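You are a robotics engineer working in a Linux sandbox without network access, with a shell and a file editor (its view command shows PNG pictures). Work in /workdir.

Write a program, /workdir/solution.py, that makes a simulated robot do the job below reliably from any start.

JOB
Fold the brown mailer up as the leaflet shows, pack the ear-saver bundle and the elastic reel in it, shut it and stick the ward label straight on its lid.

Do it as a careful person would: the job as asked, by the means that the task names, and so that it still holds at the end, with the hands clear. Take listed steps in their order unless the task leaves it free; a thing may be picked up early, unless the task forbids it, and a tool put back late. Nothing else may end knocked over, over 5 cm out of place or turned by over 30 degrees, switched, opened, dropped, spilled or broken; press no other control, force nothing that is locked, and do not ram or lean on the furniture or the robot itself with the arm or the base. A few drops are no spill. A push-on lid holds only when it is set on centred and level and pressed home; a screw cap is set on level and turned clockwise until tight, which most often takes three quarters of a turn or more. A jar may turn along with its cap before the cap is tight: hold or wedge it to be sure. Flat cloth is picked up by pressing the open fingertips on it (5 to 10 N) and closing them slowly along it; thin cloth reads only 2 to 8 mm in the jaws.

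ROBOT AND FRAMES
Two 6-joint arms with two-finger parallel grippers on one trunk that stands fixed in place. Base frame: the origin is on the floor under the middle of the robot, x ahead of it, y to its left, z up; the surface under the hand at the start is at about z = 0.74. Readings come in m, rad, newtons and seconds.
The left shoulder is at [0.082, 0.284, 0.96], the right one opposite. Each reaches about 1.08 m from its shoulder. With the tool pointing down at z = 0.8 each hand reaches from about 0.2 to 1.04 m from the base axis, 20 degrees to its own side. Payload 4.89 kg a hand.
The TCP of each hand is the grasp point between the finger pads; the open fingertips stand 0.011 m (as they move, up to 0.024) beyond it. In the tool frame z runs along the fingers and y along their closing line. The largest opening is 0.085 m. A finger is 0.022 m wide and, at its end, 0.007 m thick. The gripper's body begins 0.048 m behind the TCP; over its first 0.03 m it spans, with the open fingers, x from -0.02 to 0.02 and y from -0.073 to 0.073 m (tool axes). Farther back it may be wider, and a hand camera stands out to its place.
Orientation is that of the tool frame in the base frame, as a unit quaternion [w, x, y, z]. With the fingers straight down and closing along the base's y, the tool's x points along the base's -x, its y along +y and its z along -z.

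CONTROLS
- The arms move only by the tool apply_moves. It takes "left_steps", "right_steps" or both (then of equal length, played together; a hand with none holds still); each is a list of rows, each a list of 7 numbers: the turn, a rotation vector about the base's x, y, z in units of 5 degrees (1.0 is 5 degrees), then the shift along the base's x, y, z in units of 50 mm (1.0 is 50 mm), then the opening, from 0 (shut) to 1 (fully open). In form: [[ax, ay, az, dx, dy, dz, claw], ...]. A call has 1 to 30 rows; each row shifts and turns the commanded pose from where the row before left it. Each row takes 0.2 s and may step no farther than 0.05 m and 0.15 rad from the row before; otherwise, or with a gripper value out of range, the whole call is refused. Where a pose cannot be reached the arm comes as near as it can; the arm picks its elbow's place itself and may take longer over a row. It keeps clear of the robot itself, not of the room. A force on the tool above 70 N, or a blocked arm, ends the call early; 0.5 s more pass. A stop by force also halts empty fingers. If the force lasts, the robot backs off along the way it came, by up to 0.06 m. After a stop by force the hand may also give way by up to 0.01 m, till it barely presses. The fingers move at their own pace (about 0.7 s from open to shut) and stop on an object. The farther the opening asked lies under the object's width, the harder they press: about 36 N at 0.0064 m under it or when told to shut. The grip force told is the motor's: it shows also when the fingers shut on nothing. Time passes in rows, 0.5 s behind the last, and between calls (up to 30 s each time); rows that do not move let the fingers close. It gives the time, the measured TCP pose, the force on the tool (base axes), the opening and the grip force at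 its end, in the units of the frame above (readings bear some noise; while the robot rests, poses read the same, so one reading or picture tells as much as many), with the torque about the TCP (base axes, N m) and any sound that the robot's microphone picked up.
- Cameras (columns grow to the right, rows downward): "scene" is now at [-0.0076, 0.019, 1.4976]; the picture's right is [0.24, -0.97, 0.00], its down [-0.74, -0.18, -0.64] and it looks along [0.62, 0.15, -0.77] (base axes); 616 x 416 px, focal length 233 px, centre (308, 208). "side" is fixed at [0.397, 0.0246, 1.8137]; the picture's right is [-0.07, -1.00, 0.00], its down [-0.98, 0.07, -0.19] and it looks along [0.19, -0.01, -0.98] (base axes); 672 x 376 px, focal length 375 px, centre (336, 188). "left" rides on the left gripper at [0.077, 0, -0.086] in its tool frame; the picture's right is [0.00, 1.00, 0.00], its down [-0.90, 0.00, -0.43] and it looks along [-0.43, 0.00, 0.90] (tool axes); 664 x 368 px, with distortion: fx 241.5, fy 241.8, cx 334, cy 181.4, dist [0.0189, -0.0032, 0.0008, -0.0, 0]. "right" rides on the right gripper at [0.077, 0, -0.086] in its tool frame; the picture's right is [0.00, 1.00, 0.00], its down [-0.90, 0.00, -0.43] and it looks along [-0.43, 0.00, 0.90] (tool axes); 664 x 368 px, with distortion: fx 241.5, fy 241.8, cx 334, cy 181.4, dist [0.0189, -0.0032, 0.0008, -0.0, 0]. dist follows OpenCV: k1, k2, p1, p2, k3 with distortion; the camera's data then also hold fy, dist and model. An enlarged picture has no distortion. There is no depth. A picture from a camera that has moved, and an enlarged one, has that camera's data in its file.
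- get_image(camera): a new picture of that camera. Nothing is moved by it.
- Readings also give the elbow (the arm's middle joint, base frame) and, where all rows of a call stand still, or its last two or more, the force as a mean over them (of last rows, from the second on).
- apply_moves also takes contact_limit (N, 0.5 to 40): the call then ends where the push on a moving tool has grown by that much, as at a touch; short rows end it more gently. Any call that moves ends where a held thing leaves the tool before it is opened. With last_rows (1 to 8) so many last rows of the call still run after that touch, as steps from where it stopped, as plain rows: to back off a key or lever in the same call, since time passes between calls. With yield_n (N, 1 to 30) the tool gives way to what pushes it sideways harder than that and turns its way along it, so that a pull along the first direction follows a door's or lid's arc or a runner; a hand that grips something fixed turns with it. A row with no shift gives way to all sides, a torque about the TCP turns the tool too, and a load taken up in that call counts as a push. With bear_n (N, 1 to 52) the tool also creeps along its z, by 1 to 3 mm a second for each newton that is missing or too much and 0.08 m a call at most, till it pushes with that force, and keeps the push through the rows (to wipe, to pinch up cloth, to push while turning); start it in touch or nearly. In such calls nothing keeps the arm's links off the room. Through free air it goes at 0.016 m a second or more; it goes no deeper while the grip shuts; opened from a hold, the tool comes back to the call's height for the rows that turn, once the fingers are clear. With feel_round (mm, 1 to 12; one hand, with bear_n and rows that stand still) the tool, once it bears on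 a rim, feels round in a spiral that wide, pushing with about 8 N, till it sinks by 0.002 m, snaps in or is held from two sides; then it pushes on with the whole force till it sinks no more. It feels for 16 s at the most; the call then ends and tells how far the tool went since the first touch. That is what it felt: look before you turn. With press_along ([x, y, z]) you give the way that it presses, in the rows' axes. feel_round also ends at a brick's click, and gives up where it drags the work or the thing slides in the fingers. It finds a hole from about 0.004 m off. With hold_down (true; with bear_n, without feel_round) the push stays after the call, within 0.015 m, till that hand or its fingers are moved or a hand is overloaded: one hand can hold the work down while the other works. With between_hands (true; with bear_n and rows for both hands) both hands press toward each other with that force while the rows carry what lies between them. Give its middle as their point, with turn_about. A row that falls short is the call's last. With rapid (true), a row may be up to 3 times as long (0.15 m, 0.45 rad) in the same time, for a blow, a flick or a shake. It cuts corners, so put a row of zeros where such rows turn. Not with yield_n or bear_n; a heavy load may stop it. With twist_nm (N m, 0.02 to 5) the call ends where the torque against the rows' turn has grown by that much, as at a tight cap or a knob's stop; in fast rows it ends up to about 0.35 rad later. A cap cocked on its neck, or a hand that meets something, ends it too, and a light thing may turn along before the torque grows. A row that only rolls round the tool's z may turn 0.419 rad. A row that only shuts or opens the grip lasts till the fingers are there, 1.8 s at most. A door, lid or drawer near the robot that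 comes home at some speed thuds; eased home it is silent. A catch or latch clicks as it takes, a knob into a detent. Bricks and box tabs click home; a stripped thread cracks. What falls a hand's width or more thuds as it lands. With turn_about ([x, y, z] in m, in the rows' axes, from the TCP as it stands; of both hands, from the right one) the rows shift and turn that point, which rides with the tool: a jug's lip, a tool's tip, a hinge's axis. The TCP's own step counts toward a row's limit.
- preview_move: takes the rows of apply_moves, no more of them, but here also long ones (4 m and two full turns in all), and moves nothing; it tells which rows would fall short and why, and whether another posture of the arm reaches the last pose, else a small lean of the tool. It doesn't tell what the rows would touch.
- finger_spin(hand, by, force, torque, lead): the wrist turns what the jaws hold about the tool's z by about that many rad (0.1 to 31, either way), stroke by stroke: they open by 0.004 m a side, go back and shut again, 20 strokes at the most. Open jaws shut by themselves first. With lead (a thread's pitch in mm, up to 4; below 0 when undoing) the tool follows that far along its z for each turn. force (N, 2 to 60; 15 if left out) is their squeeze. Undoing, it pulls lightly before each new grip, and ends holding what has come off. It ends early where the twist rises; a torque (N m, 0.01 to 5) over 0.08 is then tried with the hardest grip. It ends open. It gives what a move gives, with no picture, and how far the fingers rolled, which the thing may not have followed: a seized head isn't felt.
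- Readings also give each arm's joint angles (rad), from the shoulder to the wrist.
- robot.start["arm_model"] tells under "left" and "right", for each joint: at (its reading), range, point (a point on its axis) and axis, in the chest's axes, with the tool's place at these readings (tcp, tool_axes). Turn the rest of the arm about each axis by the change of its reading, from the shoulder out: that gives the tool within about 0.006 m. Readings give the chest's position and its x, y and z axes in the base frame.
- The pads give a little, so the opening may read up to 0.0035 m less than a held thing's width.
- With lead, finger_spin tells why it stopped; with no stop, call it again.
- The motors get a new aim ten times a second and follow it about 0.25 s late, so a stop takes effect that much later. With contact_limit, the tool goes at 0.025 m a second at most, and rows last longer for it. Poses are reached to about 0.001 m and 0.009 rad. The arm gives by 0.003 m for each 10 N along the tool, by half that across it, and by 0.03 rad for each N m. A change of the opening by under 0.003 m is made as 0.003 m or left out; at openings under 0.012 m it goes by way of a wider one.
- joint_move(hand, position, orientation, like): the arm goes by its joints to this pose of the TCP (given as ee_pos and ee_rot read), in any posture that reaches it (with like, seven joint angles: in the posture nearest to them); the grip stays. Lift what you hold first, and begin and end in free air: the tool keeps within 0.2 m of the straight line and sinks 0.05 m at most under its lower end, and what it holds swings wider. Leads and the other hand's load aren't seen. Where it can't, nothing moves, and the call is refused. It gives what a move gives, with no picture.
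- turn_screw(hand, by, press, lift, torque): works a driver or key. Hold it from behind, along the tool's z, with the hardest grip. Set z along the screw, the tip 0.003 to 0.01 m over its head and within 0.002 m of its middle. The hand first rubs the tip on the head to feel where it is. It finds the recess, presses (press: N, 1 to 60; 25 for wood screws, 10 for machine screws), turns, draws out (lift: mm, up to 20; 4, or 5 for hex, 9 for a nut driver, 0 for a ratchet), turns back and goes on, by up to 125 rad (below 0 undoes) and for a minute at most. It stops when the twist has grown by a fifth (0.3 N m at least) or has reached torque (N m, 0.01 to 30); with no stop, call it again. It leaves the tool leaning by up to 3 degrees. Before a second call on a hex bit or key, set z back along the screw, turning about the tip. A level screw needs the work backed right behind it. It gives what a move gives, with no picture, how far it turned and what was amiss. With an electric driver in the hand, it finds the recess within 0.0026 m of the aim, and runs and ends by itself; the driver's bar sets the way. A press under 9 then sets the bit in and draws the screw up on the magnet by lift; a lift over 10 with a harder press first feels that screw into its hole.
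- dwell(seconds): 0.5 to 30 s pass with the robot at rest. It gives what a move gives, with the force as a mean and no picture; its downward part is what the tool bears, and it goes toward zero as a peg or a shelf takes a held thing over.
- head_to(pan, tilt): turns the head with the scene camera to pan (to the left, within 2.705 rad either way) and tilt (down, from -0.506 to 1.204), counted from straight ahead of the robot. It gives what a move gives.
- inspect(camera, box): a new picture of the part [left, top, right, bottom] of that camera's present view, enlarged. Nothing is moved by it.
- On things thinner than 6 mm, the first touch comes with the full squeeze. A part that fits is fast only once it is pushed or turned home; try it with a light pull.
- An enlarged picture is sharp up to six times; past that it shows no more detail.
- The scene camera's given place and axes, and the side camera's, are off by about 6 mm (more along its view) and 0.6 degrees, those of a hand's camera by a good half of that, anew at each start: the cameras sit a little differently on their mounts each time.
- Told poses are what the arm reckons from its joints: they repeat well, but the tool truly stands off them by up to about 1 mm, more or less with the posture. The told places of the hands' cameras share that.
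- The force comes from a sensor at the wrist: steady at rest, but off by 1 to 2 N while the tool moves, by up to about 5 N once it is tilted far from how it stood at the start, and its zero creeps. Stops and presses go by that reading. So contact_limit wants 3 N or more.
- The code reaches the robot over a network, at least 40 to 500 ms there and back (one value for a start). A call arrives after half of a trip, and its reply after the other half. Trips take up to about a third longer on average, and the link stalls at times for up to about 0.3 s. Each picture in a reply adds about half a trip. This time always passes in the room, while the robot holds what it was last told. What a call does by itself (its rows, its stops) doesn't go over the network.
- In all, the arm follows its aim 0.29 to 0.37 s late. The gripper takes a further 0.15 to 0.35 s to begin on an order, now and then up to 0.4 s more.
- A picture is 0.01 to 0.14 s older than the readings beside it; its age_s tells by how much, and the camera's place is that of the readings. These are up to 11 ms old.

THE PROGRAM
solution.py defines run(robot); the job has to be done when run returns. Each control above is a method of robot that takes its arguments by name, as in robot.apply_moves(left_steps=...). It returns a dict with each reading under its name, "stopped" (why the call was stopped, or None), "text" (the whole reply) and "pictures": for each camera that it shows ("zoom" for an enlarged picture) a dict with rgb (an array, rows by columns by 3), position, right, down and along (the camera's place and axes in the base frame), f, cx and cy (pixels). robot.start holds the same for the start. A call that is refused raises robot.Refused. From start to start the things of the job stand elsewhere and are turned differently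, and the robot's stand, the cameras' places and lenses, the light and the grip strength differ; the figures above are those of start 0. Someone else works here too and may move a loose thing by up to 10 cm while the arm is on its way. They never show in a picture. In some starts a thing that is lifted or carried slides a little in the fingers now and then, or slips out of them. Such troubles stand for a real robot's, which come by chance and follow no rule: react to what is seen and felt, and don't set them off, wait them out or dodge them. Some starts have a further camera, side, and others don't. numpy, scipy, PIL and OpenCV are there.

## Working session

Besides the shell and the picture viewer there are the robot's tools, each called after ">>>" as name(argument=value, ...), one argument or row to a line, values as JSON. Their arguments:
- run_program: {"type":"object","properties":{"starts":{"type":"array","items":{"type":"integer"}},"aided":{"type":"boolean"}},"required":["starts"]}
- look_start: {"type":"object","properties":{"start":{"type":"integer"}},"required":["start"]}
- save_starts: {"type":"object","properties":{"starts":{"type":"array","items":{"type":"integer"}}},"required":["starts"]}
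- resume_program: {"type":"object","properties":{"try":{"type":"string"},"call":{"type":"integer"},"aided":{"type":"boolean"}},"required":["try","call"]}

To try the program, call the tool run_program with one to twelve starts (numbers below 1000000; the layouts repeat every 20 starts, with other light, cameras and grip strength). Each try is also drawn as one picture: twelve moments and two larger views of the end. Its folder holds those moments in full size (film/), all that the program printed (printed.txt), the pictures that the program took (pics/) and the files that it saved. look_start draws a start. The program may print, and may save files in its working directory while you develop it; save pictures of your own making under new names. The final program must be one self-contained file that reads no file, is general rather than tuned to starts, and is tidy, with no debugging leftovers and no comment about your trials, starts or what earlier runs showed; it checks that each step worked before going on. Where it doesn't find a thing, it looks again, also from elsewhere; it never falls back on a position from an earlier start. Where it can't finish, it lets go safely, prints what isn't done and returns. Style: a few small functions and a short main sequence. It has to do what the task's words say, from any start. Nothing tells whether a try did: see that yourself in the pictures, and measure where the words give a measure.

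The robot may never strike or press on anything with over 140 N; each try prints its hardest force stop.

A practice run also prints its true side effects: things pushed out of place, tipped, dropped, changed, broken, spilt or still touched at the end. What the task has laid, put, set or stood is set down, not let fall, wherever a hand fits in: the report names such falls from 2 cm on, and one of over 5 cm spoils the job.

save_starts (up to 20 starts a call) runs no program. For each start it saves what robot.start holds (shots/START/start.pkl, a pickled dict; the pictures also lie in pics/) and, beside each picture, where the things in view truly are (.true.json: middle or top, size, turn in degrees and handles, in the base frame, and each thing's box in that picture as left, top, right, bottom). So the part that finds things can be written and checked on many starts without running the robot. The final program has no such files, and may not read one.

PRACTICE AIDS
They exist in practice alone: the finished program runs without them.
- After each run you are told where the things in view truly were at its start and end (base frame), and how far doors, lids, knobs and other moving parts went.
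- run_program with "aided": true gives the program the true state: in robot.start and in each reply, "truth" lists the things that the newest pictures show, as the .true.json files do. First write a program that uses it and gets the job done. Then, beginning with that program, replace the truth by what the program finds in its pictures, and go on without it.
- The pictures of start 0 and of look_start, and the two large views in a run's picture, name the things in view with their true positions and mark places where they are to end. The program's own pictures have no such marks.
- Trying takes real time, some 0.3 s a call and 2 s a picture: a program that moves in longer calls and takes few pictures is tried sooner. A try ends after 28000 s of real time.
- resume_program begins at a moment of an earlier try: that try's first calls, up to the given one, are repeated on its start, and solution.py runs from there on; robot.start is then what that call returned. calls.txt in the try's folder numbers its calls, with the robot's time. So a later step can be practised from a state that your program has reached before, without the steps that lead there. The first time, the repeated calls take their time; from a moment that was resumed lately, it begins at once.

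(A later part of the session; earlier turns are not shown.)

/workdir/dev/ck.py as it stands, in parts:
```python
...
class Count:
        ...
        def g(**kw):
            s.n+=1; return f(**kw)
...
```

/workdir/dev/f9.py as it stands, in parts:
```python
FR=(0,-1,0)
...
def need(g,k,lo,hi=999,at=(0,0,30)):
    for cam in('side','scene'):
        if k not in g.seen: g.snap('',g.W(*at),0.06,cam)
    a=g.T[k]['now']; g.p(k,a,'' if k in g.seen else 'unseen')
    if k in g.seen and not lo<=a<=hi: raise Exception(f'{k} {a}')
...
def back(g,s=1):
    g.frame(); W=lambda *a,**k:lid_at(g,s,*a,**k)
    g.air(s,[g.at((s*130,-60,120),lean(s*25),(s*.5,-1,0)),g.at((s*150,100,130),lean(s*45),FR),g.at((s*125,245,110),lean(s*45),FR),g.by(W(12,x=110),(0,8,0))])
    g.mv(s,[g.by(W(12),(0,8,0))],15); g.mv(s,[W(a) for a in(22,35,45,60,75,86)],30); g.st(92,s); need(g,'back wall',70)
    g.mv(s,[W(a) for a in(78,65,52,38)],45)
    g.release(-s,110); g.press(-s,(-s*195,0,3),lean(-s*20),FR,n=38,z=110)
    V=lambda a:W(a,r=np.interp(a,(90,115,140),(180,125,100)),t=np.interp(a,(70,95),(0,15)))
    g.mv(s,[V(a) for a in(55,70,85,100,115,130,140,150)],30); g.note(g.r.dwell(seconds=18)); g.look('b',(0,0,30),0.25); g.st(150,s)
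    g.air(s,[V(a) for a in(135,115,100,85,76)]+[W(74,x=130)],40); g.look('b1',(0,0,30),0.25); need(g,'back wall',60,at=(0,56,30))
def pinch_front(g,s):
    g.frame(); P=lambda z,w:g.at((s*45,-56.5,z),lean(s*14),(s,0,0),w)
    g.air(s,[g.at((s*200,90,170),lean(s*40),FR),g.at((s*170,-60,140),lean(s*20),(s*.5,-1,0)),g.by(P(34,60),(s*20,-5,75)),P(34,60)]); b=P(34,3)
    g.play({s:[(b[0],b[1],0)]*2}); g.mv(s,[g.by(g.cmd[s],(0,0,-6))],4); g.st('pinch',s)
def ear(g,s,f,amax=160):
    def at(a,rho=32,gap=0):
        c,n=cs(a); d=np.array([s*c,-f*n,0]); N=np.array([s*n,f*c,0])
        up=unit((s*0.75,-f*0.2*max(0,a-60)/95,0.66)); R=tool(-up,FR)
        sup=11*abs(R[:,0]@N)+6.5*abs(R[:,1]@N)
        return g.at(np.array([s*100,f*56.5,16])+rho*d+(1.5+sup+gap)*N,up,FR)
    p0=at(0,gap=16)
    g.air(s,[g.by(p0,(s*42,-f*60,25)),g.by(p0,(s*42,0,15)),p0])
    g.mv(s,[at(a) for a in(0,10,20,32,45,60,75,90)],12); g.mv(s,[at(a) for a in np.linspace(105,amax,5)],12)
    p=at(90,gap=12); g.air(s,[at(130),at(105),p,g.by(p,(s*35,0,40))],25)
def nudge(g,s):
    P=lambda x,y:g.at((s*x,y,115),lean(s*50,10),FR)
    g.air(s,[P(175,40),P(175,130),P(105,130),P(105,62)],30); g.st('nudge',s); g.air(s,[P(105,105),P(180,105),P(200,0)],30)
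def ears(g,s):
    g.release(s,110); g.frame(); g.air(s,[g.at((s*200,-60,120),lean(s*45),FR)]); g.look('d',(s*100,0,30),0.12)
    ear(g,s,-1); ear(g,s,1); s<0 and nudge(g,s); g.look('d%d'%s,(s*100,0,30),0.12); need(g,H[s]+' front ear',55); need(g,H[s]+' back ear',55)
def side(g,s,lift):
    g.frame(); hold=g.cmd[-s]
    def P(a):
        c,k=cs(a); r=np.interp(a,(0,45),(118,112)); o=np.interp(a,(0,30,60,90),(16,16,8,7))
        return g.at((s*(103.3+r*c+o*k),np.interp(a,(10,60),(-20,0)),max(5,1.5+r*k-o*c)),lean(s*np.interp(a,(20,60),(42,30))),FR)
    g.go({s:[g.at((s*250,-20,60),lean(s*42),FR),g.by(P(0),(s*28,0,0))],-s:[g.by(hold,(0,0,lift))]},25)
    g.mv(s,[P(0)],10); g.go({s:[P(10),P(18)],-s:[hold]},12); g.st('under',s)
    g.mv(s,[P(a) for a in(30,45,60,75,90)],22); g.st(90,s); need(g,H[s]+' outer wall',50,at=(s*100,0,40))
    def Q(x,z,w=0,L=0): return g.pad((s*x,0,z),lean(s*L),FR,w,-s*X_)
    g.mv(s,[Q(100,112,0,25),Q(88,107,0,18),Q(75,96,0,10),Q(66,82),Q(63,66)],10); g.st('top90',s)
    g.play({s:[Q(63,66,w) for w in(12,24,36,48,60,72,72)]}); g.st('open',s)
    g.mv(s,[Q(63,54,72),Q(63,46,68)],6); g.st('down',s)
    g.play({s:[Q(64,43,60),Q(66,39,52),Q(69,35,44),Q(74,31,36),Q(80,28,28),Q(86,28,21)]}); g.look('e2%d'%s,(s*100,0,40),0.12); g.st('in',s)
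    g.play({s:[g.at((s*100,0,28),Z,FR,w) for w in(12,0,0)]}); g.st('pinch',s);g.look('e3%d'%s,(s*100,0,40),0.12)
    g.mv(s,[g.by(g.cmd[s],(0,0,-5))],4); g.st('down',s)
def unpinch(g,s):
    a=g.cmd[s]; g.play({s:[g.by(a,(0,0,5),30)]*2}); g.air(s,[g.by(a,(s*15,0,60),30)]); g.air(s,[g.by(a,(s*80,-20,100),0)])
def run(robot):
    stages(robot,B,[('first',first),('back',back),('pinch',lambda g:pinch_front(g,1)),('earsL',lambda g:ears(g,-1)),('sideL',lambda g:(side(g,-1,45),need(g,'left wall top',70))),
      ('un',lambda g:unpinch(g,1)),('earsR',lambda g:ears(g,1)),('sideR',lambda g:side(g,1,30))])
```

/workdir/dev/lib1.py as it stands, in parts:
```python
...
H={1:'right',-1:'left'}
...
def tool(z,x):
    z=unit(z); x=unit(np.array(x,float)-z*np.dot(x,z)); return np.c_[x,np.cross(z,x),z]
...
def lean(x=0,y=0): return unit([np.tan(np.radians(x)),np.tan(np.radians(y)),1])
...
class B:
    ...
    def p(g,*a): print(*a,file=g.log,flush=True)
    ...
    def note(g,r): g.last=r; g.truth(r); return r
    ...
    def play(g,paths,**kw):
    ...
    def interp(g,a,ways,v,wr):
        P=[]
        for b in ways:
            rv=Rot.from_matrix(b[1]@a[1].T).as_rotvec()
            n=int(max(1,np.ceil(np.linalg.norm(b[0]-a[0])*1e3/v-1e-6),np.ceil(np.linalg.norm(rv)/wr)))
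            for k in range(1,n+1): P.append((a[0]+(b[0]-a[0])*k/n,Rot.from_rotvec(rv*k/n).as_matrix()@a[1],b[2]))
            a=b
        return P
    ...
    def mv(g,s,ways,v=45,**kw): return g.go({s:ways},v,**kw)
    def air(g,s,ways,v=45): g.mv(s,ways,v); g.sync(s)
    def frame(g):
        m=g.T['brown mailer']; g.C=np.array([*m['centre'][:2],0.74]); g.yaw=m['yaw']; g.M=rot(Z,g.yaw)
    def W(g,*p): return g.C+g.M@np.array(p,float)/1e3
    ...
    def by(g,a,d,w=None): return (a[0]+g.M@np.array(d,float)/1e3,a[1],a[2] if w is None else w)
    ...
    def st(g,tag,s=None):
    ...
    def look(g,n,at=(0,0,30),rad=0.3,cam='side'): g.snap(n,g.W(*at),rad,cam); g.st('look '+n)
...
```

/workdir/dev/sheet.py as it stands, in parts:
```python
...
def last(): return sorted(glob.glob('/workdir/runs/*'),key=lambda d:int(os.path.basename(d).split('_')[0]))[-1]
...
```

>>> resume_program(
  try="026_start174",
  call=26,
  aided=true,
)

```text
start 174: the program ran to its end; ended at 167 s after 49 calls; force stops 0; side effects: sp mailer front is still touched; sp mailer left side is still touched; sp mailer left inner is still touched; picture: runs/029_start174/film.png
truly, at the start (base frame, m): brown mailer middle [0.561, -0.001, 0.741], turned -65.0 degrees; ear-saver bundle middle [0.587, 0.301, 0.749], turned 50.0 degrees; brown mailer inside top [0.564, 0.001, 0.743], turned -65.0 degrees; elastic reel middle [0.515, 0.365, 0.749], turned -49.0 degrees; ward label middle [0.782, -0.295, 0.815], turned -75.0 degrees; small stock carton middle [0.7, 0.544, 0.785], turned -45.0 degrees; brown mailer right front ear middle [0.534, -0.15, 0.741], turned to -0.0 degrees (shut 90.0, open 0.0); brown mailer right outer wall middle [0.617, -0.123, 0.741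], turned to -0.0 degrees (shut 90.0, open 0.0); brown mailer right wall top middle [0.632, -0.155, 0.741], turned to 0.0 degrees (shut 90.0, open 0.0); brown mailer right inner wall middle [0.646, -0.186, 0.741], turned to 0.0 degrees (shut 90.0, open 0.0); brown mailer front wall middle [0.481, -0.037, 0.741], turned to 0.0 degrees (shut 90.0, open 0.0); brown mailer right back ear middle [0.692, -0.078, 0.741], turned to 0.0 degrees (shut 90.0, open 0.0); leaflet middle [0.918, 0.241, 0.873], turned -44.0 degrees; brown mailer left lid wing middle [0.671, 0.177, 0.741], turned to 0.0 degrees (shut 90.0, open 0.0); brown mailer back wall middle [0.641, 0.036, 0.741], turned to -0.0 degrees (shut 90.0, open 0.0); brown mailer left back ear middle [0.587, 0.149, 0.741], turned to 0.0 degrees (shut 90.0, open 0.0)
truly, at the end (base frame, m): brown mailer middle [0.564, 0.001, 0.741], turned -62.0 degrees; ear-saver bundle middle [0.587, 0.301, 0.749], turned 50.0 degrees; brown mailer inside top [0.567, 0.003, 0.743], turned -62.0 degrees; elastic reel middle [0.515, 0.365, 0.749], turned -49.0 degrees; ward label middle [0.782, -0.295, 0.815], turned -75.0 degrees; brown mailer left wall top middle [0.517, 0.089, 0.807], turned to 54.9 degrees (shut 90.0, open 0.0); brown mailer left inner wall middle [0.519, 0.086, 0.777], turned to 123.4 degrees (shut 90.0, open 0.0); brown mailer left outer wall middle [0.516, 0.092, 0.773], turned to 90.5 degrees (shut 90.0, open 0.0); brown mailer left front ear middle [0.489, 0.075, 0.772], turned to 90.0 degrees (shut 90.0, open 0.0); brown mailer left back ear middle [0.551, 0.107, 0.776], turned to 90.0 degrees (shut 90.0, open 0.0); brown mailer front wall middle [0.514, -0.025, 0.773], turned to 89.6 degrees (shut 90.0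, open 0.0); brown mailer right front ear middle [0.572, -0.136, 0.772], turned to -0.1 degrees (shut 90.0, open 0.0); brown mailer left lid wing middle [0.574, 0.137, 0.858], turned to 0.7 degrees (shut 90.0, open 0.0); brown mailer right outer wall middle [0.627, -0.118, 0.742], turned to 0.2 degrees (shut 90.0, open 0.0); brown mailer back wall middle [0.619, 0.03, 0.773], turned to 78.6 degrees (shut 90.0, open 0.0); brown mailer lid middle [0.628, 0.035, 0.858], turned to 7.2 degrees (shut 90.0, open 0.0)
truly, parts that move: brown mailer right front ear turns from 90 (shut) to 0 (open) degrees: -0 at the start, -0.1 to -0 on the way, -0.1 at the end; brown mailer right outer wall turns from 90 (shut) to 0 (open) degrees: -0 at the start, -0 to 0.2 on the way, 0.2 at the end; brown mailer right wall top turns from 90 (shut) to 0 (open) degrees: 0 at the start, 0 to 0.1 on the way, 0.1 at the end; brown mailer right inner wall turns from 90 (shut) to 0 (open) degrees: 0 at the start, 0 to 0 on the way, 0 at the end; brown mailer front wall turns from 90 (shut) to 0 (open) degrees: 0 at the start, 0 to 90.7 on the way, 89.6 at the end; brown mailer right back ear turns from 90 (shut) to 0 (open) degrees: 0 at the start, -9.8 to 0 on the way, -0.7 at the end; brown mailer left lid wing turns from 90 (shut) to 0 (open) degrees: 0 at the start, 0 to 0.7 on the way, 0.7 at the end; brown mailer back wall turns from 90 (shut) to 0 (open) degrees: -0 at the start, -0 to 90.6 on the way, 78.6 at the end
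```

```bash
cd /workdir; dev/lg
```

```text
## 029_start174
92 tip[70.3 83.7 180.2] e[0.2 -0.2 0.3] F[1.6 1.4 0.2] w0 O[-5.5 0.8 34.5] bw=81 fw=68 low=1 l=9 tf=1 box(-0 1 1 1 0)
back wall 80.7 
hold tip[-194.1 0.4 2.9] e[0.6 2.1 14.2] F[-3.2 -3.7 38.0] w0 O[1.9 0.4 0.1] bw=36 liw=1 lwt=-1 l=1 tf=1 box(-1 0 2 2 0)
look b  lbe=-10 liw=1 lwt=-1 l=19 rbe=-10 box(-1 -0 1 2 0)
150 tip[70.6 -25.2 60.6] e[0.6 -0.4 0.1] F[1.8 0.9 2.8] w0 O[-2.1 -2.1 37.6] lbe=-10 liw=1 lwt=-1 l=19 rbe=-10 box(-1 -0 1 2 0)
look b1  bw=83 lbe=-1 liw=1 lwt=-1 l=8 rbe=-1 tf=1 box(-1 -0 2 2 0)
back wall 83.4 
== back call 40 t=104.4 wall=149
pinch tip[44.2 -56.1 34.5] e[-0.8 0.5 6.5] F[-3.3 -3.8 14.8] w3 O[-1.2 -0.3 37.1] bw=83 fw=90 lbe=-1 liw=1 lwt=-1 rbe=-1 box(0 0 1 0 0)
== pinch call 44 t=113.2 wall=179
look d  bw=83 fw=91 liw=1 lwt=-1 l=8 rbe=-1 box(0 0 1 0 0)
nudge tip[-105.0 62.3 114.8] e[0.0 0.0 0.0] F[-0.1 2.1 1.1] w0 O[0.8 -2.0 13.6] bw=91 fw=90 lbe=76 lfe=82 llw=1 l=8 rbe=-1 box(2 1 1 0 0)
look d-1  bw=84 fw=90 liw=1 llw=1 lwt=-1 l=8 rbe=-1 box(2 1 1 0 0)
left front ear 82.1 unseen
left back ear 75.5 unseen
== earsL call 63 t=145.7 wall=304
under tip[-218.0 -16.8 22.0] e[0.2 0.0 0.0] F[-0.4 1.7 -0.1] w0 O[0.1 -3.1 15.6] bw=76 fw=90 lbe=75 lfe=82 liw=8 low=14 lwt=8 rbe=-1 box(0 0 1 -1 0)
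90 tip[-110.2 0.1 113.1] e[0.3 0.1 -0.3] F[-1.0 0.9 1.0] w0 O[-2.2 -1.4 15.7] bw=75 fw=90 lbe=88 lfe=89 liw=5 llw=1 low=85 lwt=6 box(0 0 2 -1 0)
left outer wall 84.7 
top90 tip[-62.5 0.9 67.1] e[0.6 0.8 1.1] F[-1.2 0.7 3.7] w0 O[0.8 -1.1 14.3] bw=75 fw=90 lbe=98 lfe=90 liw=30 llw=1 low=90 lwt=63 l=7 box(0 0 1 -1 0)
open tip[-97.4 0.4 67.7] e[1.4 0.3 1.5] F[2.7 0.2 3.8] w72 O[-1.0 -1.4 15.0] bw=76 fw=90 lbe=86 lfe=89 liw=32 llw=1 low=80 lwt=69 l=7 box(0 0 1 -1 0)
down tip[-95.5 0.5 49.0] e[1.5 0.5 2.6] F[0.6 0.9 5.7] w69 O[1.2 -1.4 14.9] bw=76 fw=90 lbe=90 lfe=89 liw=91 llw=1 low=86 lwt=31 l=7 box(0 0 1 -1 0)
look e2-1  bw=77 fw=90 lbe=89 lfe=90 liw=112 llw=1 low=89 lwt=45 l=7 box(-1 0 1 0 0)
in tip[-93.0 0.9 30.9] e[3.4 0.8 2.7] F[5.8 -0.5 5.7] w24 O[-1.3 -0.3 14.6] bw=77 fw=90 lbe=89 lfe=90 liw=112 llw=1 low=89 lwt=45 l=7 box(-1 0 1 0 0)
pinch tip[-99.5 0.7 29.5] e[0.7 0.6 1.8] F[-1.7 -0.1 4.4] w11 O[-2.1 -0.5 14.6] bw=78 fw=90 lbe=90 lfe=90 liw=125 llw=1 low=90 lwt=50 l=7 box(-1 0 1 0 0)
look e3-1  bw=78 fw=90 lbe=90 lfe=90 liw=125 llw=1 low=90 lwt=52 l=7 box(-1 0 1 0 0)
down tip[-100.5 0.9 29.2] e[-0.3 0.9 6.5] F[-7.8 -2.9 18.5] w10 O[-1.1 0.1 13.5] bw=78 fw=90 lbe=90 lfe=90 liw=124 llw=1 low=90 lwt=55 l=7 box(-1 0 1 0 0)
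left wall top 54.8 
and not lo<=a<=hi: raise Exception(f'{k} {a}') ^^^^^^^^^^^^^^^^^^^^^^^^^^^ Exception: left wall top 54.8
```

```bash
cd /workdir/dev
python - <<'E'
s=open('f9.py').read()
s=s.replace("r=np.interp(a,(90,115,140),(180,125,100))","r=np.interp(a,(90,115,135,145),(180,125,100,74))")
s=s.replace("115,130,140,150)],30); g.note","115,130,140,147,155,163)],30); g.note")
s=s.replace("[V(a) for a in(135,115,100,85,76)]+[W(74,x=130)]","[V(a) for a in(147,135,115,100,85,80)]+[W(78,x=130)]")
s=s.replace(" s<0 and nudge(g,s);","")
s=s.replace("g.air(s,[g.by(p0,(s*42,-f*60,25)),g.by(p0,(s*42,0,15)),p0])","g.air(s,[g.by(p0,(s*46,-f*60,25)),g.by(p0,(s*46,0,15))]+([p0] if f<0 else [g.by(p0,(s*32,40,8)),g.by(p0,(-s*14,38,0))]))")
a=s.index('def nudge'); b=s.index('def ears(')
s=s[:a]+'''def nudge(g,s):
    P=lambda x,y:g.at((s*x,y,125),lean(s*50,10),FR)
    g.air(s,[P(185,40),P(175,125),P(105,125)],40); g.mv(s,[P(105,58)],20); g.st('nudge',s); g.air(s,[P(105,90),P(180,90),P(230,30)],30)
'''+s[b:]
s=s.replace("""    g.mv(s,[P(a) for a in(30,45,60,75,90)],22)""","""    if s<0:
        g.mv(s,[P(a) for a in(30,45,62,45,30,15)],25); g.air(s,[g.by(P(15),(s*30,0,0)),g.at((s*245,0,110),lean(s*45),FR)]); g.st('pre',s)
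        nudge(g,s); g.air(s,[g.by(P(12),(s*30,0,30)),g.by(P(12),(s*28,0,0)),P(12)]); g.st('again',s)
    g.mv(s,[P(a) for a in(30,45,60,75,90)],22)""")
open('f9.py','w').write(s)
E
./mk lib1.py ck.py f9.py
```

```text
(no output)
```

>>> resume_program(
  try="026_start174",
  call=26,
  aided=true,
)

```text
start 174: the program ran to its end; ended at 136 s after 30 calls; force stops 0; side effects: none; picture: runs/030_start174/film.png
truly, at the start (base frame, m): brown mailer middle [0.561, -0.001, 0.741], turned -65.0 degrees; ear-saver bundle middle [0.587, 0.301, 0.749], turned 50.0 degrees; brown mailer inside top [0.564, 0.001, 0.743], turned -65.0 degrees; elastic reel middle [0.515, 0.365, 0.749], turned -49.0 degrees; ward label middle [0.782, -0.295, 0.815], turned -75.0 degrees; small stock carton middle [0.7, 0.544, 0.785], turned -45.0 degrees; brown mailer right front ear middle [0.534, -0.15, 0.741], turned to -0.0 degrees (shut 90.0, open 0.0); brown mailer right outer wall middle [0.617, -0.123, 0.741], turned to -0.0 degrees (shut 90.0, open 0.0); brown mailer right wall top middle [0.632, -0.155, 0.741], turned to 0.0 degrees (shut 90.0, open 0.0); brown mailer right inner wall middle [0.646, -0.186, 0.741], turned to 0.0 degrees (shut 90.0, open 0.0); brown mailer front wall middle [0.481, -0.037, 0.741], turned to 0.0 degrees (shut 90.0, open 0.0); brown mailer right back ear middle [0.692, -0.078, 0.741], turned to 0.0 degrees (shut 90.0, open 0.0); leaflet middle [0.918, 0.241, 0.873], turned -44.0 degrees; brown mailer left lid wing middle [0.671, 0.177, 0.741], turned to 0.0 degrees (shut 90.0, open 0.0); brown mailer back wall middle [0.641, 0.036, 0.741], turned to -0.0 degrees (shut 90.0, open 0.0); brown mailer left back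 ear middle [0.587, 0.149, 0.741], turned to 0.0 degrees (shut 90.0, open 0.0)
truly, at the end (base frame, m): brown mailer middle [0.571, -0.061, 0.741], turned -43.0 degrees; ear-saver bundle middle [0.587, 0.301, 0.749], turned 50.0 degrees; brown mailer inside top [0.574, -0.058, 0.743], turned -43.0 degrees; elastic reel middle [0.515, 0.365, 0.749], turned -49.0 degrees; ward label middle [0.782, -0.295, 0.815], turned -75.0 degrees; brown mailer front wall middle [0.519, -0.116, 0.766], turned to 52.6 degrees (shut 90.0, open 0.0); brown mailer back wall middle [0.61, -0.021, 0.773], turned to 91.6 degrees (shut 90.0, open 0.0); brown mailer lid middle [0.6, -0.031, 0.858], turned to 12.1 degrees (shut 90.0, open 0.0); brown mailer left back ear middle [0.529, 0.071, 0.772], turned to -27.9 degrees (shut 90.0, open 0.0); brown mailer left front ear middle [0.429, -0.03, 0.765], turned to -0.6 degrees (shut 90.0, open 0.0); brown mailer left lid wing middle [0.516, 0.048, 0.858], turned to -0.1 degrees (shut 90.0, open 0.0); brown mailer left outer wall middle [0.473, 0.031, 0.742], turned to 0.1 degrees (shut 90.0, open 0.0); brown mailer left inner wall middle [0.423, 0.079, 0.742], turned to 0.8 degrees (shut 90.0, open 0.0); brown mailer left wall top middle [0.448, 0.055, 0.742], turned to -0.8 degrees (shut 90.0, open 0.0); brown mailer right front ear middle [0.611, -0.202, 0.765], turned to -0.1 degrees (shut 90.0, open 0.0); brown mailer tuck flap middle [0.586, -0.046, 0.938], turned to 1.1 degrees (shut 90.0, open 0.0)
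truly, parts that move: brown mailer right front ear turns from 90 (shut) to 0 (open) degrees: -0 at the start, -0.1 to -0 on the way, -0.1 at the end; brown mailer right outer wall turns from 90 (shut) to 0 (open) degrees: -0 at the start, -0 to 0.3 on the way, 0 at the end; brown mailer right wall top turns from 90 (shut) to 0 (open) degrees: 0 at the start, 0 to 0.1 on the way, 0.1 at the end; brown mailer right inner wall turns from 90 (shut) to 0 (open) degrees: 0 at the start, 0 to 0 on the way, 0 at the end; brown mailer front wall turns from 90 (shut) to 0 (open) degrees: 0 at the start, 0 to 67.7 on the way, 52.6 at the end; brown mailer right back ear turns from 90 (shut) to 0 (open) degrees: 0 at the start, -61.2 to 0 on the way, -33.8 at the end; brown mailer left lid wing turns from 90 (shut) to 0 (open) degrees: 0 at the start, -0.1 to 0.6 on the way, -0.1 at the end; brown mailer back wall turns from 90 (shut) to 0 (open) degrees: -0 at the start, -0 to 156.9 on the way, 91.6 at the end
```

```bash
cd /workdir; dev/lg | sed -E 's/ e\[[^]]*\]//; s/ (liw|lwt|llw|tf|row|low|rbe|lbe)=-?1\b//g'
```

```text
## 030_start174
92 tip[70.3 83.7 180.2] F[1.6 1.4 0.2] w0 O[-5.5 0.8 34.5] bw=81 fw=68 l=9 box(-0 1 1 1 0)
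back wall 80.7 
hold tip[-194.5 -0.1 2.7] F[-3.5 -3.7 38.2] w0 O[2.3 0.6 0.0] bw=36 l=1 box(-1 0 2 2 0)
look b  bw=157 lbe=-61 l=15 rbe=-61 box(-2 1 1 2 0)
150 tip[71.3 -12.8 32.9] F[1.7 -3.6 12.9] w0 O[-2.9 -2.7 37.4] bw=157 lbe=-61 l=15 rbe=-61 box(-2 1 1 2 0)
look b1  bw=98 lbe=-34 l=13 rbe=-34 box(-2 1 2 2 0)
back wall 97.7 
== back call 40 t=104.6 wall=176
pinch tip[45.0 -56.9 26.9] F[0.2 -0.1 -0.6] w0 O[-3.0 -2.6 37.4] bw=94 fw=52 lbe=-34 l=12 box(0 0 2 0 0)
== pinch call 44 t=112.7 wall=203
look d  bw=94 fw=52 l=12 rbe=-34 box(0 0 1 0 0)
look d-1  bw=92 fw=53 lbe=-28 l=12 box(58 -22 1 19 0)
left front ear -0.6 
and not lo<=a<=hi: raise Exception(f'{k} {a}') ^^^^^^^^^^^^^^^^^^^^^^^^^^^ Exception: left front ear -0.6
```

```bash
cd /workdir/dev; python - <<'E'
s=open('f9.py').read()
a=s.index("    V=lambda a:"); b=s.index('def pinch_front')
s=s[:a]+'''    I=np.interp; V=lambda a:W(a,r=I(a,(88,105,125),(180,110,56)),t=I(a,(70,95),(0,15)),x=I(a,(130,145),(70,45)),L=I(a,(130,145),(45,28)))
    g.mv(s,[V(a) for a in(55,70,88,105,125,135,145,156,166)],25); g.note(g.r.dwell(seconds=18)); g.look('b',(0,0,30),0.25); g.st(150,s)
    g.air(s,[V(a) for a in(145,130,115,100,88)]+[W(84,x=130,t=10)],40); g.look('b1',(0,0,30),0.25); need(g,'back wall',60,at=(0,56,30))
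'''+s[b:]
a=s.index("def pinch_front"); b=s.index('def ear(')
s=s[:a]+'''def pinch_front(g,s):
    g.frame(); P=lambda y,z,w:g.at((s*45,y,z),lean(s*14),(s,0,0),w)
    g.air(s,[g.at((s*215,70,170),lean(s*40),FR),g.at((s*170,-75,140),lean(s*20),(s*.5,-1,0),85),g.by(P(-78,30,85),(s*20,0,75)),P(-78,30,85)])
    g.play({s:[P(-72,30,74),P(-66,31,60),P(-61,32,46),P(-58,33,32),P(-56.5,34,18),P(-56.5,34,3)]}); b=g.cmd[s]
    g.play({s:[(b[0],b[1],0)]*2}); g.mv(s,[g.by(g.cmd[s],(0,0,-6))],4); g.st('pinch',s); need(g,'front wall',85)
'''+s[b:]
a=s.index("    if s<0:\n"); b=s.index('    g.mv(s,[P(a) for a in(30,45,60,75,90)],22)')
s=s[:a]+s[b:]
open('f9.py','w').write(s)
E
sed -i 's/| cut -c1-260/| sed -E "s\/ e\\[[^]]*\\]\/\/; s\/ (liw|lwt|llw|rlw|riw|rwt|tf|row|low|rbe|lbe|lfe|rfe)=-?1\\b\/\/g" | cut -c1-260/' lg
./mk lib1.py ck.py f9.py
```

```text
(no output)
```

>>> resume_program(
  try="026_start174",
  call=26,
  aided=true,
)

```text
start 174: the program ran to its end; ended at 166 s after 44 calls; force stops 0; side effects: sp mailer front is still touched; sp mailer left side is still touched; sp mailer left inner is still touched; picture: runs/031_start174/film.png
truly, at the start (base frame, m): brown mailer middle [0.561, -0.001, 0.741], turned -65.0 degrees; ear-saver bundle middle [0.587, 0.301, 0.749], turned 50.0 degrees; brown mailer inside top [0.564, 0.001, 0.743], turned -65.0 degrees; elastic reel middle [0.515, 0.365, 0.749], turned -49.0 degrees; ward label middle [0.782, -0.295, 0.815], turned -75.0 degrees; small stock carton middle [0.7, 0.544, 0.785], turned -45.0 degrees; brown mailer right front ear middle [0.534, -0.15, 0.741], turned to -0.0 degrees (shut 90.0, open 0.0); brown mailer right outer wall middle [0.617, -0.123, 0.741], turned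 to -0.0 degrees (shut 90.0, open 0.0); brown mailer right wall top middle [0.632, -0.155, 0.741], turned to 0.0 degrees (shut 90.0, open 0.0); brown mailer right inner wall middle [0.646, -0.186, 0.741], turned to 0.0 degrees (shut 90.0, open 0.0); brown mailer front wall middle [0.481, -0.037, 0.741], turned to 0.0 degrees (shut 90.0, open 0.0); brown mailer right back ear middle [0.692, -0.078, 0.741], turned to 0.0 degrees (shut 90.0, open 0.0); leaflet middle [0.918, 0.241, 0.873], turned -44.0 degrees; brown mailer left lid wing middle [0.671, 0.177, 0.741], turned to 0.0 degrees (shut 90.0, open 0.0); brown mailer back wall middle [0.641, 0.036, 0.741], turned to -0.0 degrees (shut 90.0, open 0.0); brown mailer left back ear middle [0.587, 0.149, 0.741], turned to 0.0 degrees (shut 90.0, open 0.0)
truly, at the end (base frame, m): brown mailer middle [0.56, 0.0, 0.741], turned -63.0 degrees; ear-saver bundle middle [0.587, 0.301, 0.749], turned 50.0 degrees; brown mailer inside top [0.563, 0.002, 0.743], turned -63.0 degrees; elastic reel middle [0.515, 0.365, 0.749], turned -49.0 degrees; ward label middle [0.782, -0.295, 0.815], turned -75.0 degrees; brown mailer left wall top middle [0.514, 0.089, 0.806], turned to 68.9 degrees (shut 90.0, open 0.0); brown mailer left inner wall middle [0.516, 0.086, 0.776], turned to 111.1 degrees (shut 90.0, open 0.0); brown mailer left outer wall middle [0.513, 0.092, 0.773], turned to 90.1 degrees (shut 90.0, open 0.0); brown mailer left back ear middle [0.545, 0.104, 0.774], turned to 89.7 degrees (shut 90.0, open 0.0); brown mailer left front ear middle [0.486, 0.075, 0.772], turned to 89.7 degrees (shut 90.0, open 0.0); brown mailer front wall middle [0.509, -0.026, 0.773], turned to 89.9 degrees (shut 90.0, open 0.0);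 brown mailer right front ear middle [0.566, -0.137, 0.772], turned to -0.1 degrees (shut 90.0, open 0.0); brown mailer left lid wing middle [0.566, 0.132, 0.859], turned to 0.6 degrees (shut 90.0, open 0.0); brown mailer right outer wall middle [0.621, -0.12, 0.742], turned to 0.5 degrees (shut 90.0, open 0.0); brown mailer back wall middle [0.612, 0.027, 0.773], turned to 85.0 degrees (shut 90.0, open 0.0); brown mailer lid middle [0.619, 0.03, 0.859], turned to 0.6 degrees (shut 90.0, open 0.0)
truly, parts that move: brown mailer right front ear turns from 90 (shut) to 0 (open) degrees: -0 at the start, -0.1 to -0 on the way, -0.1 at the end; brown mailer right outer wall turns from 90 (shut) to 0 (open) degrees: -0 at the start, -0 to 0.5 on the way, 0.5 at the end; brown mailer right wall top turns from 90 (shut) to 0 (open) degrees: 0 at the start, 0 to 0 on the way, -0 at the end; brown mailer right inner wall turns from 90 (shut) to 0 (open) degrees: 0 at the start, 0 to 0 on the way, 0 at the end; brown mailer front wall turns from 90 (shut) to 0 (open) degrees: 0 at the start, 0 to 90.3 on the way, 89.9 at the end; brown mailer right back ear turns from 90 (shut) to 0 (open) degrees: 0 at the start, -61.6 to 0 on the way, -27.2 at the end; brown mailer left lid wing turns from 90 (shut) to 0 (open) degrees: 0 at the start, 0 to 0.6 on the way, 0.6 at the end; brown mailer back wall turns from 90 (shut) to 0 (open) degrees: -0 at the start, -0 to 157 on the way, 85 at the end
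```

```bash
cd /workdir; dev/lg
```

```text
## 031_start174
92 tip[70.3 83.7 180.2] F[1.6 1.4 0.2] w0 O[-5.5 0.8 34.5] bw=81 fw=68 l=9 box(-0 1 1 1 0)
back wall 80.7 
hold tip[-194.1 0.4 2.9] F[-3.2 -3.7 38.0] w0 O[1.9 0.4 0.1] bw=36 l=1 box(-1 0 2 2 0)
look b  bw=157 fw=63 lbe=-62 rbe=-62 box(-1 -4 1 1 0)
150 tip[48.1 5.2 26.1] F[6.2 4.1 11.5] w0 O[-3.0 -3.2 38.1] bw=157 fw=63 lbe=-62 rbe=-62 box(-1 -4 1 1 0)
look b1  bw=96 lbe=-34 rbe=-34 box(-1 -4 2 1 0)
back wall 95.5 
== back call 40 t=105.8 wall=181
pinch tip[45.0 -56.4 33.3] F[2.5 -4.5 13.3] w3 O[-1.6 -0.4 37.2] bw=95 fw=90 lbe=-34 box(-1 0 1 0 0)
front wall 90.1 
== pinch call 45 t=117.0 wall=219
look d  bw=95 fw=90 rbe=-34 box(0 0 1 0 0)
look d-1  bw=84 fw=90 lbe=79 lfe=83 box(0 1 1 0 0)
left front ear 83.0 
left back ear 79.2 
== earsL call 58 t=143.1 wall=329
under tip[-218.8 -16.1 22.4] F[-0.3 1.1 0.0] w0 O[0.1 -2.6 14.4] bw=84 fw=90 lbe=79 lfe=83 liw=7 low=14 lwt=8 rbe=-27 box(0 0 1 0 0)
90 tip[-111.1 0.7 113.6] F[-1.2 1.2 0.9] w0 O[-0.7 -2.2 14.5] bw=83 fw=90 lbe=88 lfe=89 liw=5 low=85 lwt=6 box(0 0 1 0 0)
left outer wall 84.6 
top90 tip[-63.4 0.6 66.2] F[-0.4 1.7 2.7] w0 O[-0.7 -2.2 14.9] bw=83 fw=90 lbe=90 lfe=90 liw=12 low=90 lwt=79 box(0 0 1 0 0)
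open tip[-98.5 0.5 67.1] F[1.5 0.3 2.3] w73 O[-0.1 -1.9 14.7] bw=83 fw=90 lbe=87 lfe=89 liw=10 low=79 lwt=90 box(0 0 1 0 0)
down tip[-97.2 0.6 47.8] F[0.8 0.9 4.0] w69 O[-0.4 -2.4 14.7] bw=84 fw=90 lbe=92 lfe=89 liw=63 low=84 lwt=60 box(0 0 1 0 0)
look e2-1  bw=85 fw=90 lbe=89 lfe=89 liw=78 low=89 lwt=86 box(0 0 1 0 0)
in tip[-96.2 0.9 28.1] F[2.0 1.2 1.6] w22 O[-0.4 -1.8 14.8] bw=85 fw=90 lbe=89 lfe=89 liw=78 low=89 lwt=86 box(0 0 1 0 0)
pinch tip[-100.4 0.4 29.2] F[-2.6 -1.1 6.2] w9 O[-0.6 -0.8 12.9] bw=85 fw=90 lbe=90 lfe=90 liw=111 low=90 lwt=69 box(-1 0 1 0 0)
look e3-1  bw=85 fw=90 lbe=90 lfe=90 liw=111 low=90 lwt=69 box(-1 0 1 0 0)
down tip[-100.3 0.5 29.2] F[-4.3 -3.5 20.1] w9 O[-0.4 -0.1 12.5] bw=85 fw=90 lbe=90 lfe=90 liw=111 low=90 lwt=69 box(-1 0 1 0 0)
left wall top 68.9 
and not lo<=a<=hi: raise Exception(f'{k} {a}') ^^^^^^^^^^^^^^^^^^^^^^^^^^^ Exception: left wall top 68.9
```

```bash
cd /workdir/dev
python - <<'E'
s=open('f9.py').read()
a=s.index("    g.play({s:[Q(64,43,60)"); b=s.index('def unpinch')
s=s[:a]+'''    g.play({s:[Q(64,43,60),Q(66,39,52),Q(69,35,44),Q(74,28,34),Q(80,20,26),Q(84,14,22)]}); g.st('in',s)
    def T(t,w,dz=0): return g.at((s*104.9,0,46+dz),lean(-s*t),FR,w,off=(0,np.sign(tool(-Z,FR)[0,1]*s)*w/2,-34))
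    for t,w in((0,17),(0,13),(3,13),(5,13),(7,13),(10,13),(13,13)):
        g.play({s:[T(t,w)]*2}); g.st('t%d w%d'%(t,w),s); g.p('   ',[g.T[H[s]+k]['now'] for k in(' outer wall',' wall top',' inner wall')],g.last[H[s]+'_grasp_force'])
    g.p([l[:60] for l in g.last['text'].split('\\n')][-8:])
    g.play({s:[T(0,13),T(0,40),T(0,40)]}); g.look('e3',(s*100,0,40),0.12)
'''+s[b:]
s=s.replace("need(g,'left wall top',70)","need(g,'left wall top',170)")
open('x3.py','w').write(s)
E
./mk lib1.py ck.py x3.py
```

```text
(no output)
```

>>> resume_program(
  try="031_start174",
  call=58,
  aided=true,
)

```text
start 174: the program ran to its end; ended at 173 s after 16 calls; force stops 0; side effects: sp mailer front is still touched; sp mailer left side is still touched; sp mailer left inner is still touched; picture: runs/032_start174/film.png
truly, at the start (base frame, m): brown mailer middle [0.561, -0.001, 0.741], turned -65.0 degrees; ear-saver bundle middle [0.587, 0.301, 0.749], turned 50.0 degrees; brown mailer inside top [0.564, 0.001, 0.743], turned -65.0 degrees; elastic reel middle [0.515, 0.365, 0.749], turned -49.0 degrees; ward label middle [0.782, -0.295, 0.815], turned -75.0 degrees; small stock carton middle [0.7, 0.544, 0.785], turned -45.0 degrees; brown mailer right front ear middle [0.534, -0.15, 0.741], turned to -0.0 degrees (shut 90.0, open 0.0); brown mailer right outer wall middle [0.617, -0.123, 0.741], turned to -0.0 degrees (shut 90.0, open 0.0); brown mailer right wall top middle [0.632, -0.155, 0.741], turned to 0.0 degrees (shut 90.0, open 0.0); brown mailer right inner wall middle [0.646, -0.186, 0.741], turned to 0.0 degrees (shut 90.0, open 0.0); brown mailer front wall middle [0.481, -0.037, 0.741], turned to 0.0 degrees (shut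 90.0, open 0.0); brown mailer right back ear middle [0.692, -0.078, 0.741], turned to 0.0 degrees (shut 90.0, open 0.0); leaflet middle [0.918, 0.241, 0.873], turned -44.0 degrees; brown mailer left lid wing middle [0.671, 0.177, 0.741], turned to 0.0 degrees (shut 90.0, open 0.0); brown mailer back wall middle [0.641, 0.036, 0.741], turned to -0.0 degrees (shut 90.0, open 0.0); brown mailer left back ear middle [0.587, 0.149, 0.741], turned to 0.0 degrees (shut 90.0, open 0.0)
truly, at the end (base frame, m): brown mailer middle [0.56, 0.0, 0.741], turned -63.0 degrees; ear-saver bundle middle [0.587, 0.301, 0.749], turned 50.0 degrees; brown mailer inside top [0.563, 0.001, 0.743], turned -63.0 degrees; elastic reel middle [0.515, 0.365, 0.749], turned -49.0 degrees; ward label middle [0.782, -0.295, 0.815], turned -75.0 degrees; brown mailer left inner wall middle [0.516, 0.086, 0.775], turned to 100.8 degrees (shut 90.0, open 0.0); brown mailer left outer wall middle [0.513, 0.092, 0.773], turned to 90.4 degrees (shut 90.0, open 0.0); brown mailer left wall top middle [0.515, 0.088, 0.805], turned to 79.5 degrees (shut 90.0, open 0.0); brown mailer left front ear middle [0.487, 0.075, 0.772], turned to 89.9 degrees (shut 90.0, open 0.0); brown mailer left back ear middle [0.545, 0.104, 0.774], turned to 90.0 degrees (shut 90.0, open 0.0); brown mailer front wall middle [0.509, -0.026, 0.773], turned to 90.1 degrees (shut 90.0, open 0.0); brown mailer right front ear middle [0.566, -0.137, 0.772], turned to -0.1 degrees (shut 90.0, open 0.0); brown mailer left lid wing middle [0.567, 0.132, 0.859], turned to 0.6 degrees (shut 90.0, open 0.0); brown mailer back wall middle [0.613, 0.026, 0.773], turned to 85.0 degrees (shut 90.0, open 0.0); brown mailer right outer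 wall middle [0.621, -0.121, 0.742], turned to 0.5 degrees (shut 90.0, open 0.0); brown mailer right wall top middle [0.636, -0.152, 0.742], turned to -0.0 degrees (shut 90.0, open 0.0)
truly, parts that move: brown mailer right front ear turns from 90 (shut) to 0 (open) degrees: -0 at the start, -0.1 to -0 on the way, -0.1 at the end; brown mailer right outer wall turns from 90 (shut) to 0 (open) degrees: -0 at the start, -0 to 0.5 on the way, 0.5 at the end; brown mailer right wall top turns from 90 (shut) to 0 (open) degrees: 0 at the start, 0 to 0 on the way, -0 at the end; brown mailer right inner wall turns from 90 (shut) to 0 (open) degrees: 0 at the start, 0 to 0 on the way, 0 at the end; brown mailer front wall turns from 90 (shut) to 0 (open) degrees: 0 at the start, 0 to 90.3 on the way, 90.1 at the end; brown mailer right back ear turns from 90 (shut) to 0 (open) degrees: 0 at the start, -61.6 to 0 on the way, -27.2 at the end; brown mailer left lid wing turns from 90 (shut) to 0 (open) degrees: 0 at the start, 0 to 0.6 on the way, 0.6 at the end; brown mailer back wall turns from 90 (shut) to 0 (open) degrees: -0 at the start, -0 to 157 on the way, 85 at the end
```

```bash
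cd /workdir; dev/lg | tail -20
```

```text
top90 tip[-63.4 0.5 66.7] F[-0.7 1.7 2.2] w0 O[0.3 -2.6 14.7] bw=83 fw=90 lbe=90 lfe=90 liw=12 low=90 lwt=79 box(-1 -0 1 0 0)
open tip[-98.7 0.5 66.7] F[2.2 0.6 2.9] w72 O[0.5 -2.2 14.5] bw=83 fw=90 lbe=87 lfe=89 liw=11 low=79 lwt=89 box(-1 -0 1 0 0)
down tip[-96.3 0.7 46.9] F[0.7 0.8 3.0] w69 O[-0.0 -2.7 14.8] bw=84 fw=90 lbe=93 lfe=89 liw=63 low=84 lwt=60 box(-1 0 1 0 0)
in tip[-93.7 1.0 19.8] F[-1.4 -1.1 15.2] w23 O[0.4 -1.9 14.6] bw=85 fw=90 lbe=90 lfe=90 liw=73 low=90 lwt=90 box(-1 0 1 0 0)
t0 w17 tip[-94.9 1.1 19.1] F[-0.6 0.2 17.5] w21 O[0.5 -1.6 14.3] bw=85 fw=90 lbe=89 lfe=90 liw=82 low=89 lwt=85 box(-1 0 1 0 0)
    [89.1, 84.6, 81.6] 17.1
t0 w13 tip[-98.8 1.1 15.0] F[-3.2 1.6 8.3] w12 O[0.7 -2.2 13.9] bw=85 fw=90 lbe=90 lfe=90 liw=107 low=90 lwt=69 box(-1 0 1 0 0)
    [89.9, 69.4, 107.2] 5.3
t3 w13 tip[-99.7 1.1 14.5] F[-2.1 0.4 6.7] w13 O[1.0 -2.3 14.4] bw=85 fw=90 lbe=90 lfe=90 liw=109 low=90 lwt=69 box(-1 0 1 0 0)
    [90.4, 68.7, 108.8] 5.8
t5 w13 tip[-100.8 1.0 14.3] F[0.0 2.5 6.9] w13 O[0.8 -2.4 14.4] bw=85 fw=90 lbe=90 lfe=90 liw=110 low=90 lwt=69 box(-1 0 1 0 0)
    [90.4, 68.6, 110.0] 7.7
t7 w13 tip[-101.6 1.2 13.4] F[-2.1 -0.1 4.6] w14 O[0.8 -1.9 14.1] bw=85 fw=90 lbe=90 lfe=90 liw=105 low=90 lwt=75 box(-1 0 1 0 0)
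    [90.4, 74.9, 105.3] 8.2
t10 w13 tip[-102.6 1.2 13.3] F[2.1 0.2 3.8] w16 O[0.5 -2.2 14.6] bw=85 fw=90 lbe=90 lfe=90 liw=101 low=90 lwt=79 box(-1 0 1 0 0)
    [90.4, 79.4, 100.9] 9.6
t13 w13 tip[-103.4 1.2 13.5] F[2.6 0.6 4.0] w17 O[0.5 -2.2 14.3] bw=85 fw=90 lbe=90 lfe=90 liw=101 low=90 lwt=80 box(-1 0 1 0 0) heard: click, click
    [90.4, 79.5, 100.8] 20.0
['right_grasp_force: 38.9', 'right_joint angles: [0.297, 0.51, 0.0, 1.916, 2.382, 1.319, ', 'right_elbow: [0.256, -0.353, 1.3309]', "left joints allow a turn about the tool's z of: [3.84, -2.09", 'chest position: [-0.0003, 0.0, 0.96]', 'chest axes: [[1.0, 0.0,
Refused(got["refused"]) Refused: row 1 steps farther than a row can; nothing moved
```

```bash
cd /workdir/dev
python - <<'E'
s=open('f9.py').read()
a=s.index("    g.play({s:[Q(64,43,60)"); b=s.index('def unpinch')
s=s[:a]+'''    def T(t,w,dz=0): return g.at((s*104.9,0,46+dz),lean(-s*t),FR,w,off=(0,np.sign(tool(-Z,FR)[0,1]*s)*w/2,-34))
    g.play({s:[Q(64,43,60),Q(66,39,52),Q(69,35,44),Q(74,28,34),Q(80,21,26),Q(84,17,22),T(0,17,2),T(0,13,1),T(0,13)]}); g.st('in',s)
    for ts in((3,6,9),(11,13),(15,17)):
        g.play({s:[T(t,13) for t in ts]}); g.st('t%d'%ts[-1],s)
    g.play({s:[T(12,16,2),T(6,20,8),T(0,24,14),g.at((s*100,0,40),Z,FR,30),g.at((s*100,0,80),Z,FR,30)]}); g.look('e3%d'%s,(s*100,0,40),0.12)
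    g.play({s:[g.at((s*100,0,76),Z,FR,0)]*2}); g.mv(s,[g.at((s*100,0,58),Z,FR,0)],5); g.st('seat',s)
    g.play({s:[g.at((s*100,0,76),Z,FR,0),g.at((s*100,0,76),Z,FR,30),g.at((s*100,0,76),Z,FR,30)]}); g.st('seated',s)
    if s<0:
        g.mv(s,[g.at((s*100,0,25),Z,FR,30)],20); g.play({s:[g.at((s*100,0,25),Z,FR,w) for w in(12,0,0)]}); g.mv(s,[g.by(g.cmd[s],(0,0,-5))],4); g.st('pinch',s)
'''+s[b:]
s=s.replace("need(g,'left wall top',70)","need(g,'left wall top',60)")
open('f9.py','w').write(s)
E
./mk lib1.py ck.py f9.py
```

```text
(no output)
```

>>> resume_program(
  try="031_start174",
  call=58,
  aided=true,
)

```text
start 174: the program ran to its end; ended at 251 s after 56 calls; force stops 0; side effects: sp mailer left side is still touched; sp mailer left inner is still touched; picture: runs/033_start174/film.png
truly, at the start (base frame, m): brown mailer middle [0.561, -0.001, 0.741], turned -65.0 degrees; ear-saver bundle middle [0.587, 0.301, 0.749], turned 50.0 degrees; brown mailer inside top [0.564, 0.001, 0.743], turned -65.0 degrees; elastic reel middle [0.515, 0.365, 0.749], turned -49.0 degrees; ward label middle [0.782, -0.295, 0.815], turned -75.0 degrees; small stock carton middle [0.7, 0.544, 0.785], turned -45.0 degrees; brown mailer right front ear middle [0.534, -0.15, 0.741], turned to -0.0 degrees (shut 90.0, open 0.0); brown mailer right outer wall middle [0.617, -0.123, 0.741], turned to -0.0 degrees (shut 90.0, open 0.0); brown mailer right wall top middle [0.632, -0.155, 0.741], turned to 0.0 degrees (shut 90.0, open 0.0); brown mailer right inner wall middle [0.646, -0.186, 0.741], turned to 0.0 degrees (shut 90.0, open 0.0); brown mailer front wall middle [0.481, -0.037, 0.741], turned to 0.0 degrees (shut 90.0, open 0.0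); brown mailer right back ear middle [0.692, -0.078, 0.741], turned to 0.0 degrees (shut 90.0, open 0.0); leaflet middle [0.918, 0.241, 0.873], turned -44.0 degrees; brown mailer left lid wing middle [0.671, 0.177, 0.741], turned to 0.0 degrees (shut 90.0, open 0.0); brown mailer back wall middle [0.641, 0.036, 0.741], turned to -0.0 degrees (shut 90.0, open 0.0); brown mailer left back ear middle [0.587, 0.149, 0.741], turned to 0.0 degrees (shut 90.0, open 0.0)
truly, at the end (base frame, m): brown mailer middle [0.561, 0.0, 0.742], turned -63.0 degrees; ear-saver bundle middle [0.587, 0.301, 0.749], turned 50.0 degrees; brown mailer inside top [0.565, 0.001, 0.743], turned -63.0 degrees; elastic reel middle [0.515, 0.365, 0.749], turned -49.0 degrees; ward label middle [0.782, -0.295, 0.815], turned -75.0 degrees; brown mailer left inner wall middle [0.517, 0.086, 0.774], turned to 93.7 degrees (shut 90.0, open 0.0); brown mailer left wall top middle [0.516, 0.088, 0.805], turned to 86.7 degrees (shut 90.0, open 0.0); brown mailer left outer wall middle [0.514, 0.091, 0.773], turned to 90.0 degrees (shut 90.0, open 0.0); brown mailer right wall top middle [0.607, -0.09, 0.805], turned to 85.8 degrees (shut 90.0, open 0.0); brown mailer left back ear middle [0.544, 0.103, 0.772], turned to 89.6 degrees (shut 90.0, open 0.0); brown mailer left front ear middle [0.488, 0.074, 0.772], turned to 89.6 degrees (shut 90.0, open 0.0); brown mailer right lid wing middle [0.666, -0.076, 0.86], turned to 0.1 degrees (shut 90.0, open 0.0); brown mailer right inner wall middle [0.605, -0.086, 0.774], turned to 93.5 degrees (shut 90.0, open 0.0); brown mailer right outer wall middle [0.609, -0.093, 0.773], turned to 89.6 degrees (shut 90.0, open 0.0); brown mailer right back ear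 middle [0.636, -0.075, 0.772], turned to 89.5 degrees (shut 90.0, open 0.0); brown mailer right front ear middle [0.579, -0.104, 0.772], turned to 89.5 degrees (shut 90.0, open 0.0)
truly, parts that move: brown mailer right front ear turns from 90 (shut) to 0 (open) degrees: -0 at the start, -0.1 to 160.7 on the way, 89.5 at the end; brown mailer right outer wall turns from 90 (shut) to 0 (open) degrees: -0 at the start, -0 to 90.4 on the way, 89.6 at the end; brown mailer right wall top turns from 90 (shut) to 0 (open) degrees: 0 at the start, 0 to 93.6 on the way, 85.8 at the end; brown mailer right inner wall turns from 90 (shut) to 0 (open) degrees: 0 at the start, 0 to 104.5 on the way, 93.5 at the end; brown mailer front wall turns from 90 (shut) to 0 (open) degrees: 0 at the start, 0 to 90.2 on the way, 89.9 at the end; brown mailer right back ear turns from 90 (shut) to 0 (open) degrees: 0 at the start, -31.2 to 155.6 on the way, 89.5 at the end; brown mailer left lid wing turns from 90 (shut) to 0 (open) degrees: 0 at the start, 0 to 0.6 on the way, 0.5 at the end; brown mailer back wall turns from 90 (shut) to 0 (open) degrees: -0 at the start, -0 to 88.3 on the way, 88.3 at the end
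```

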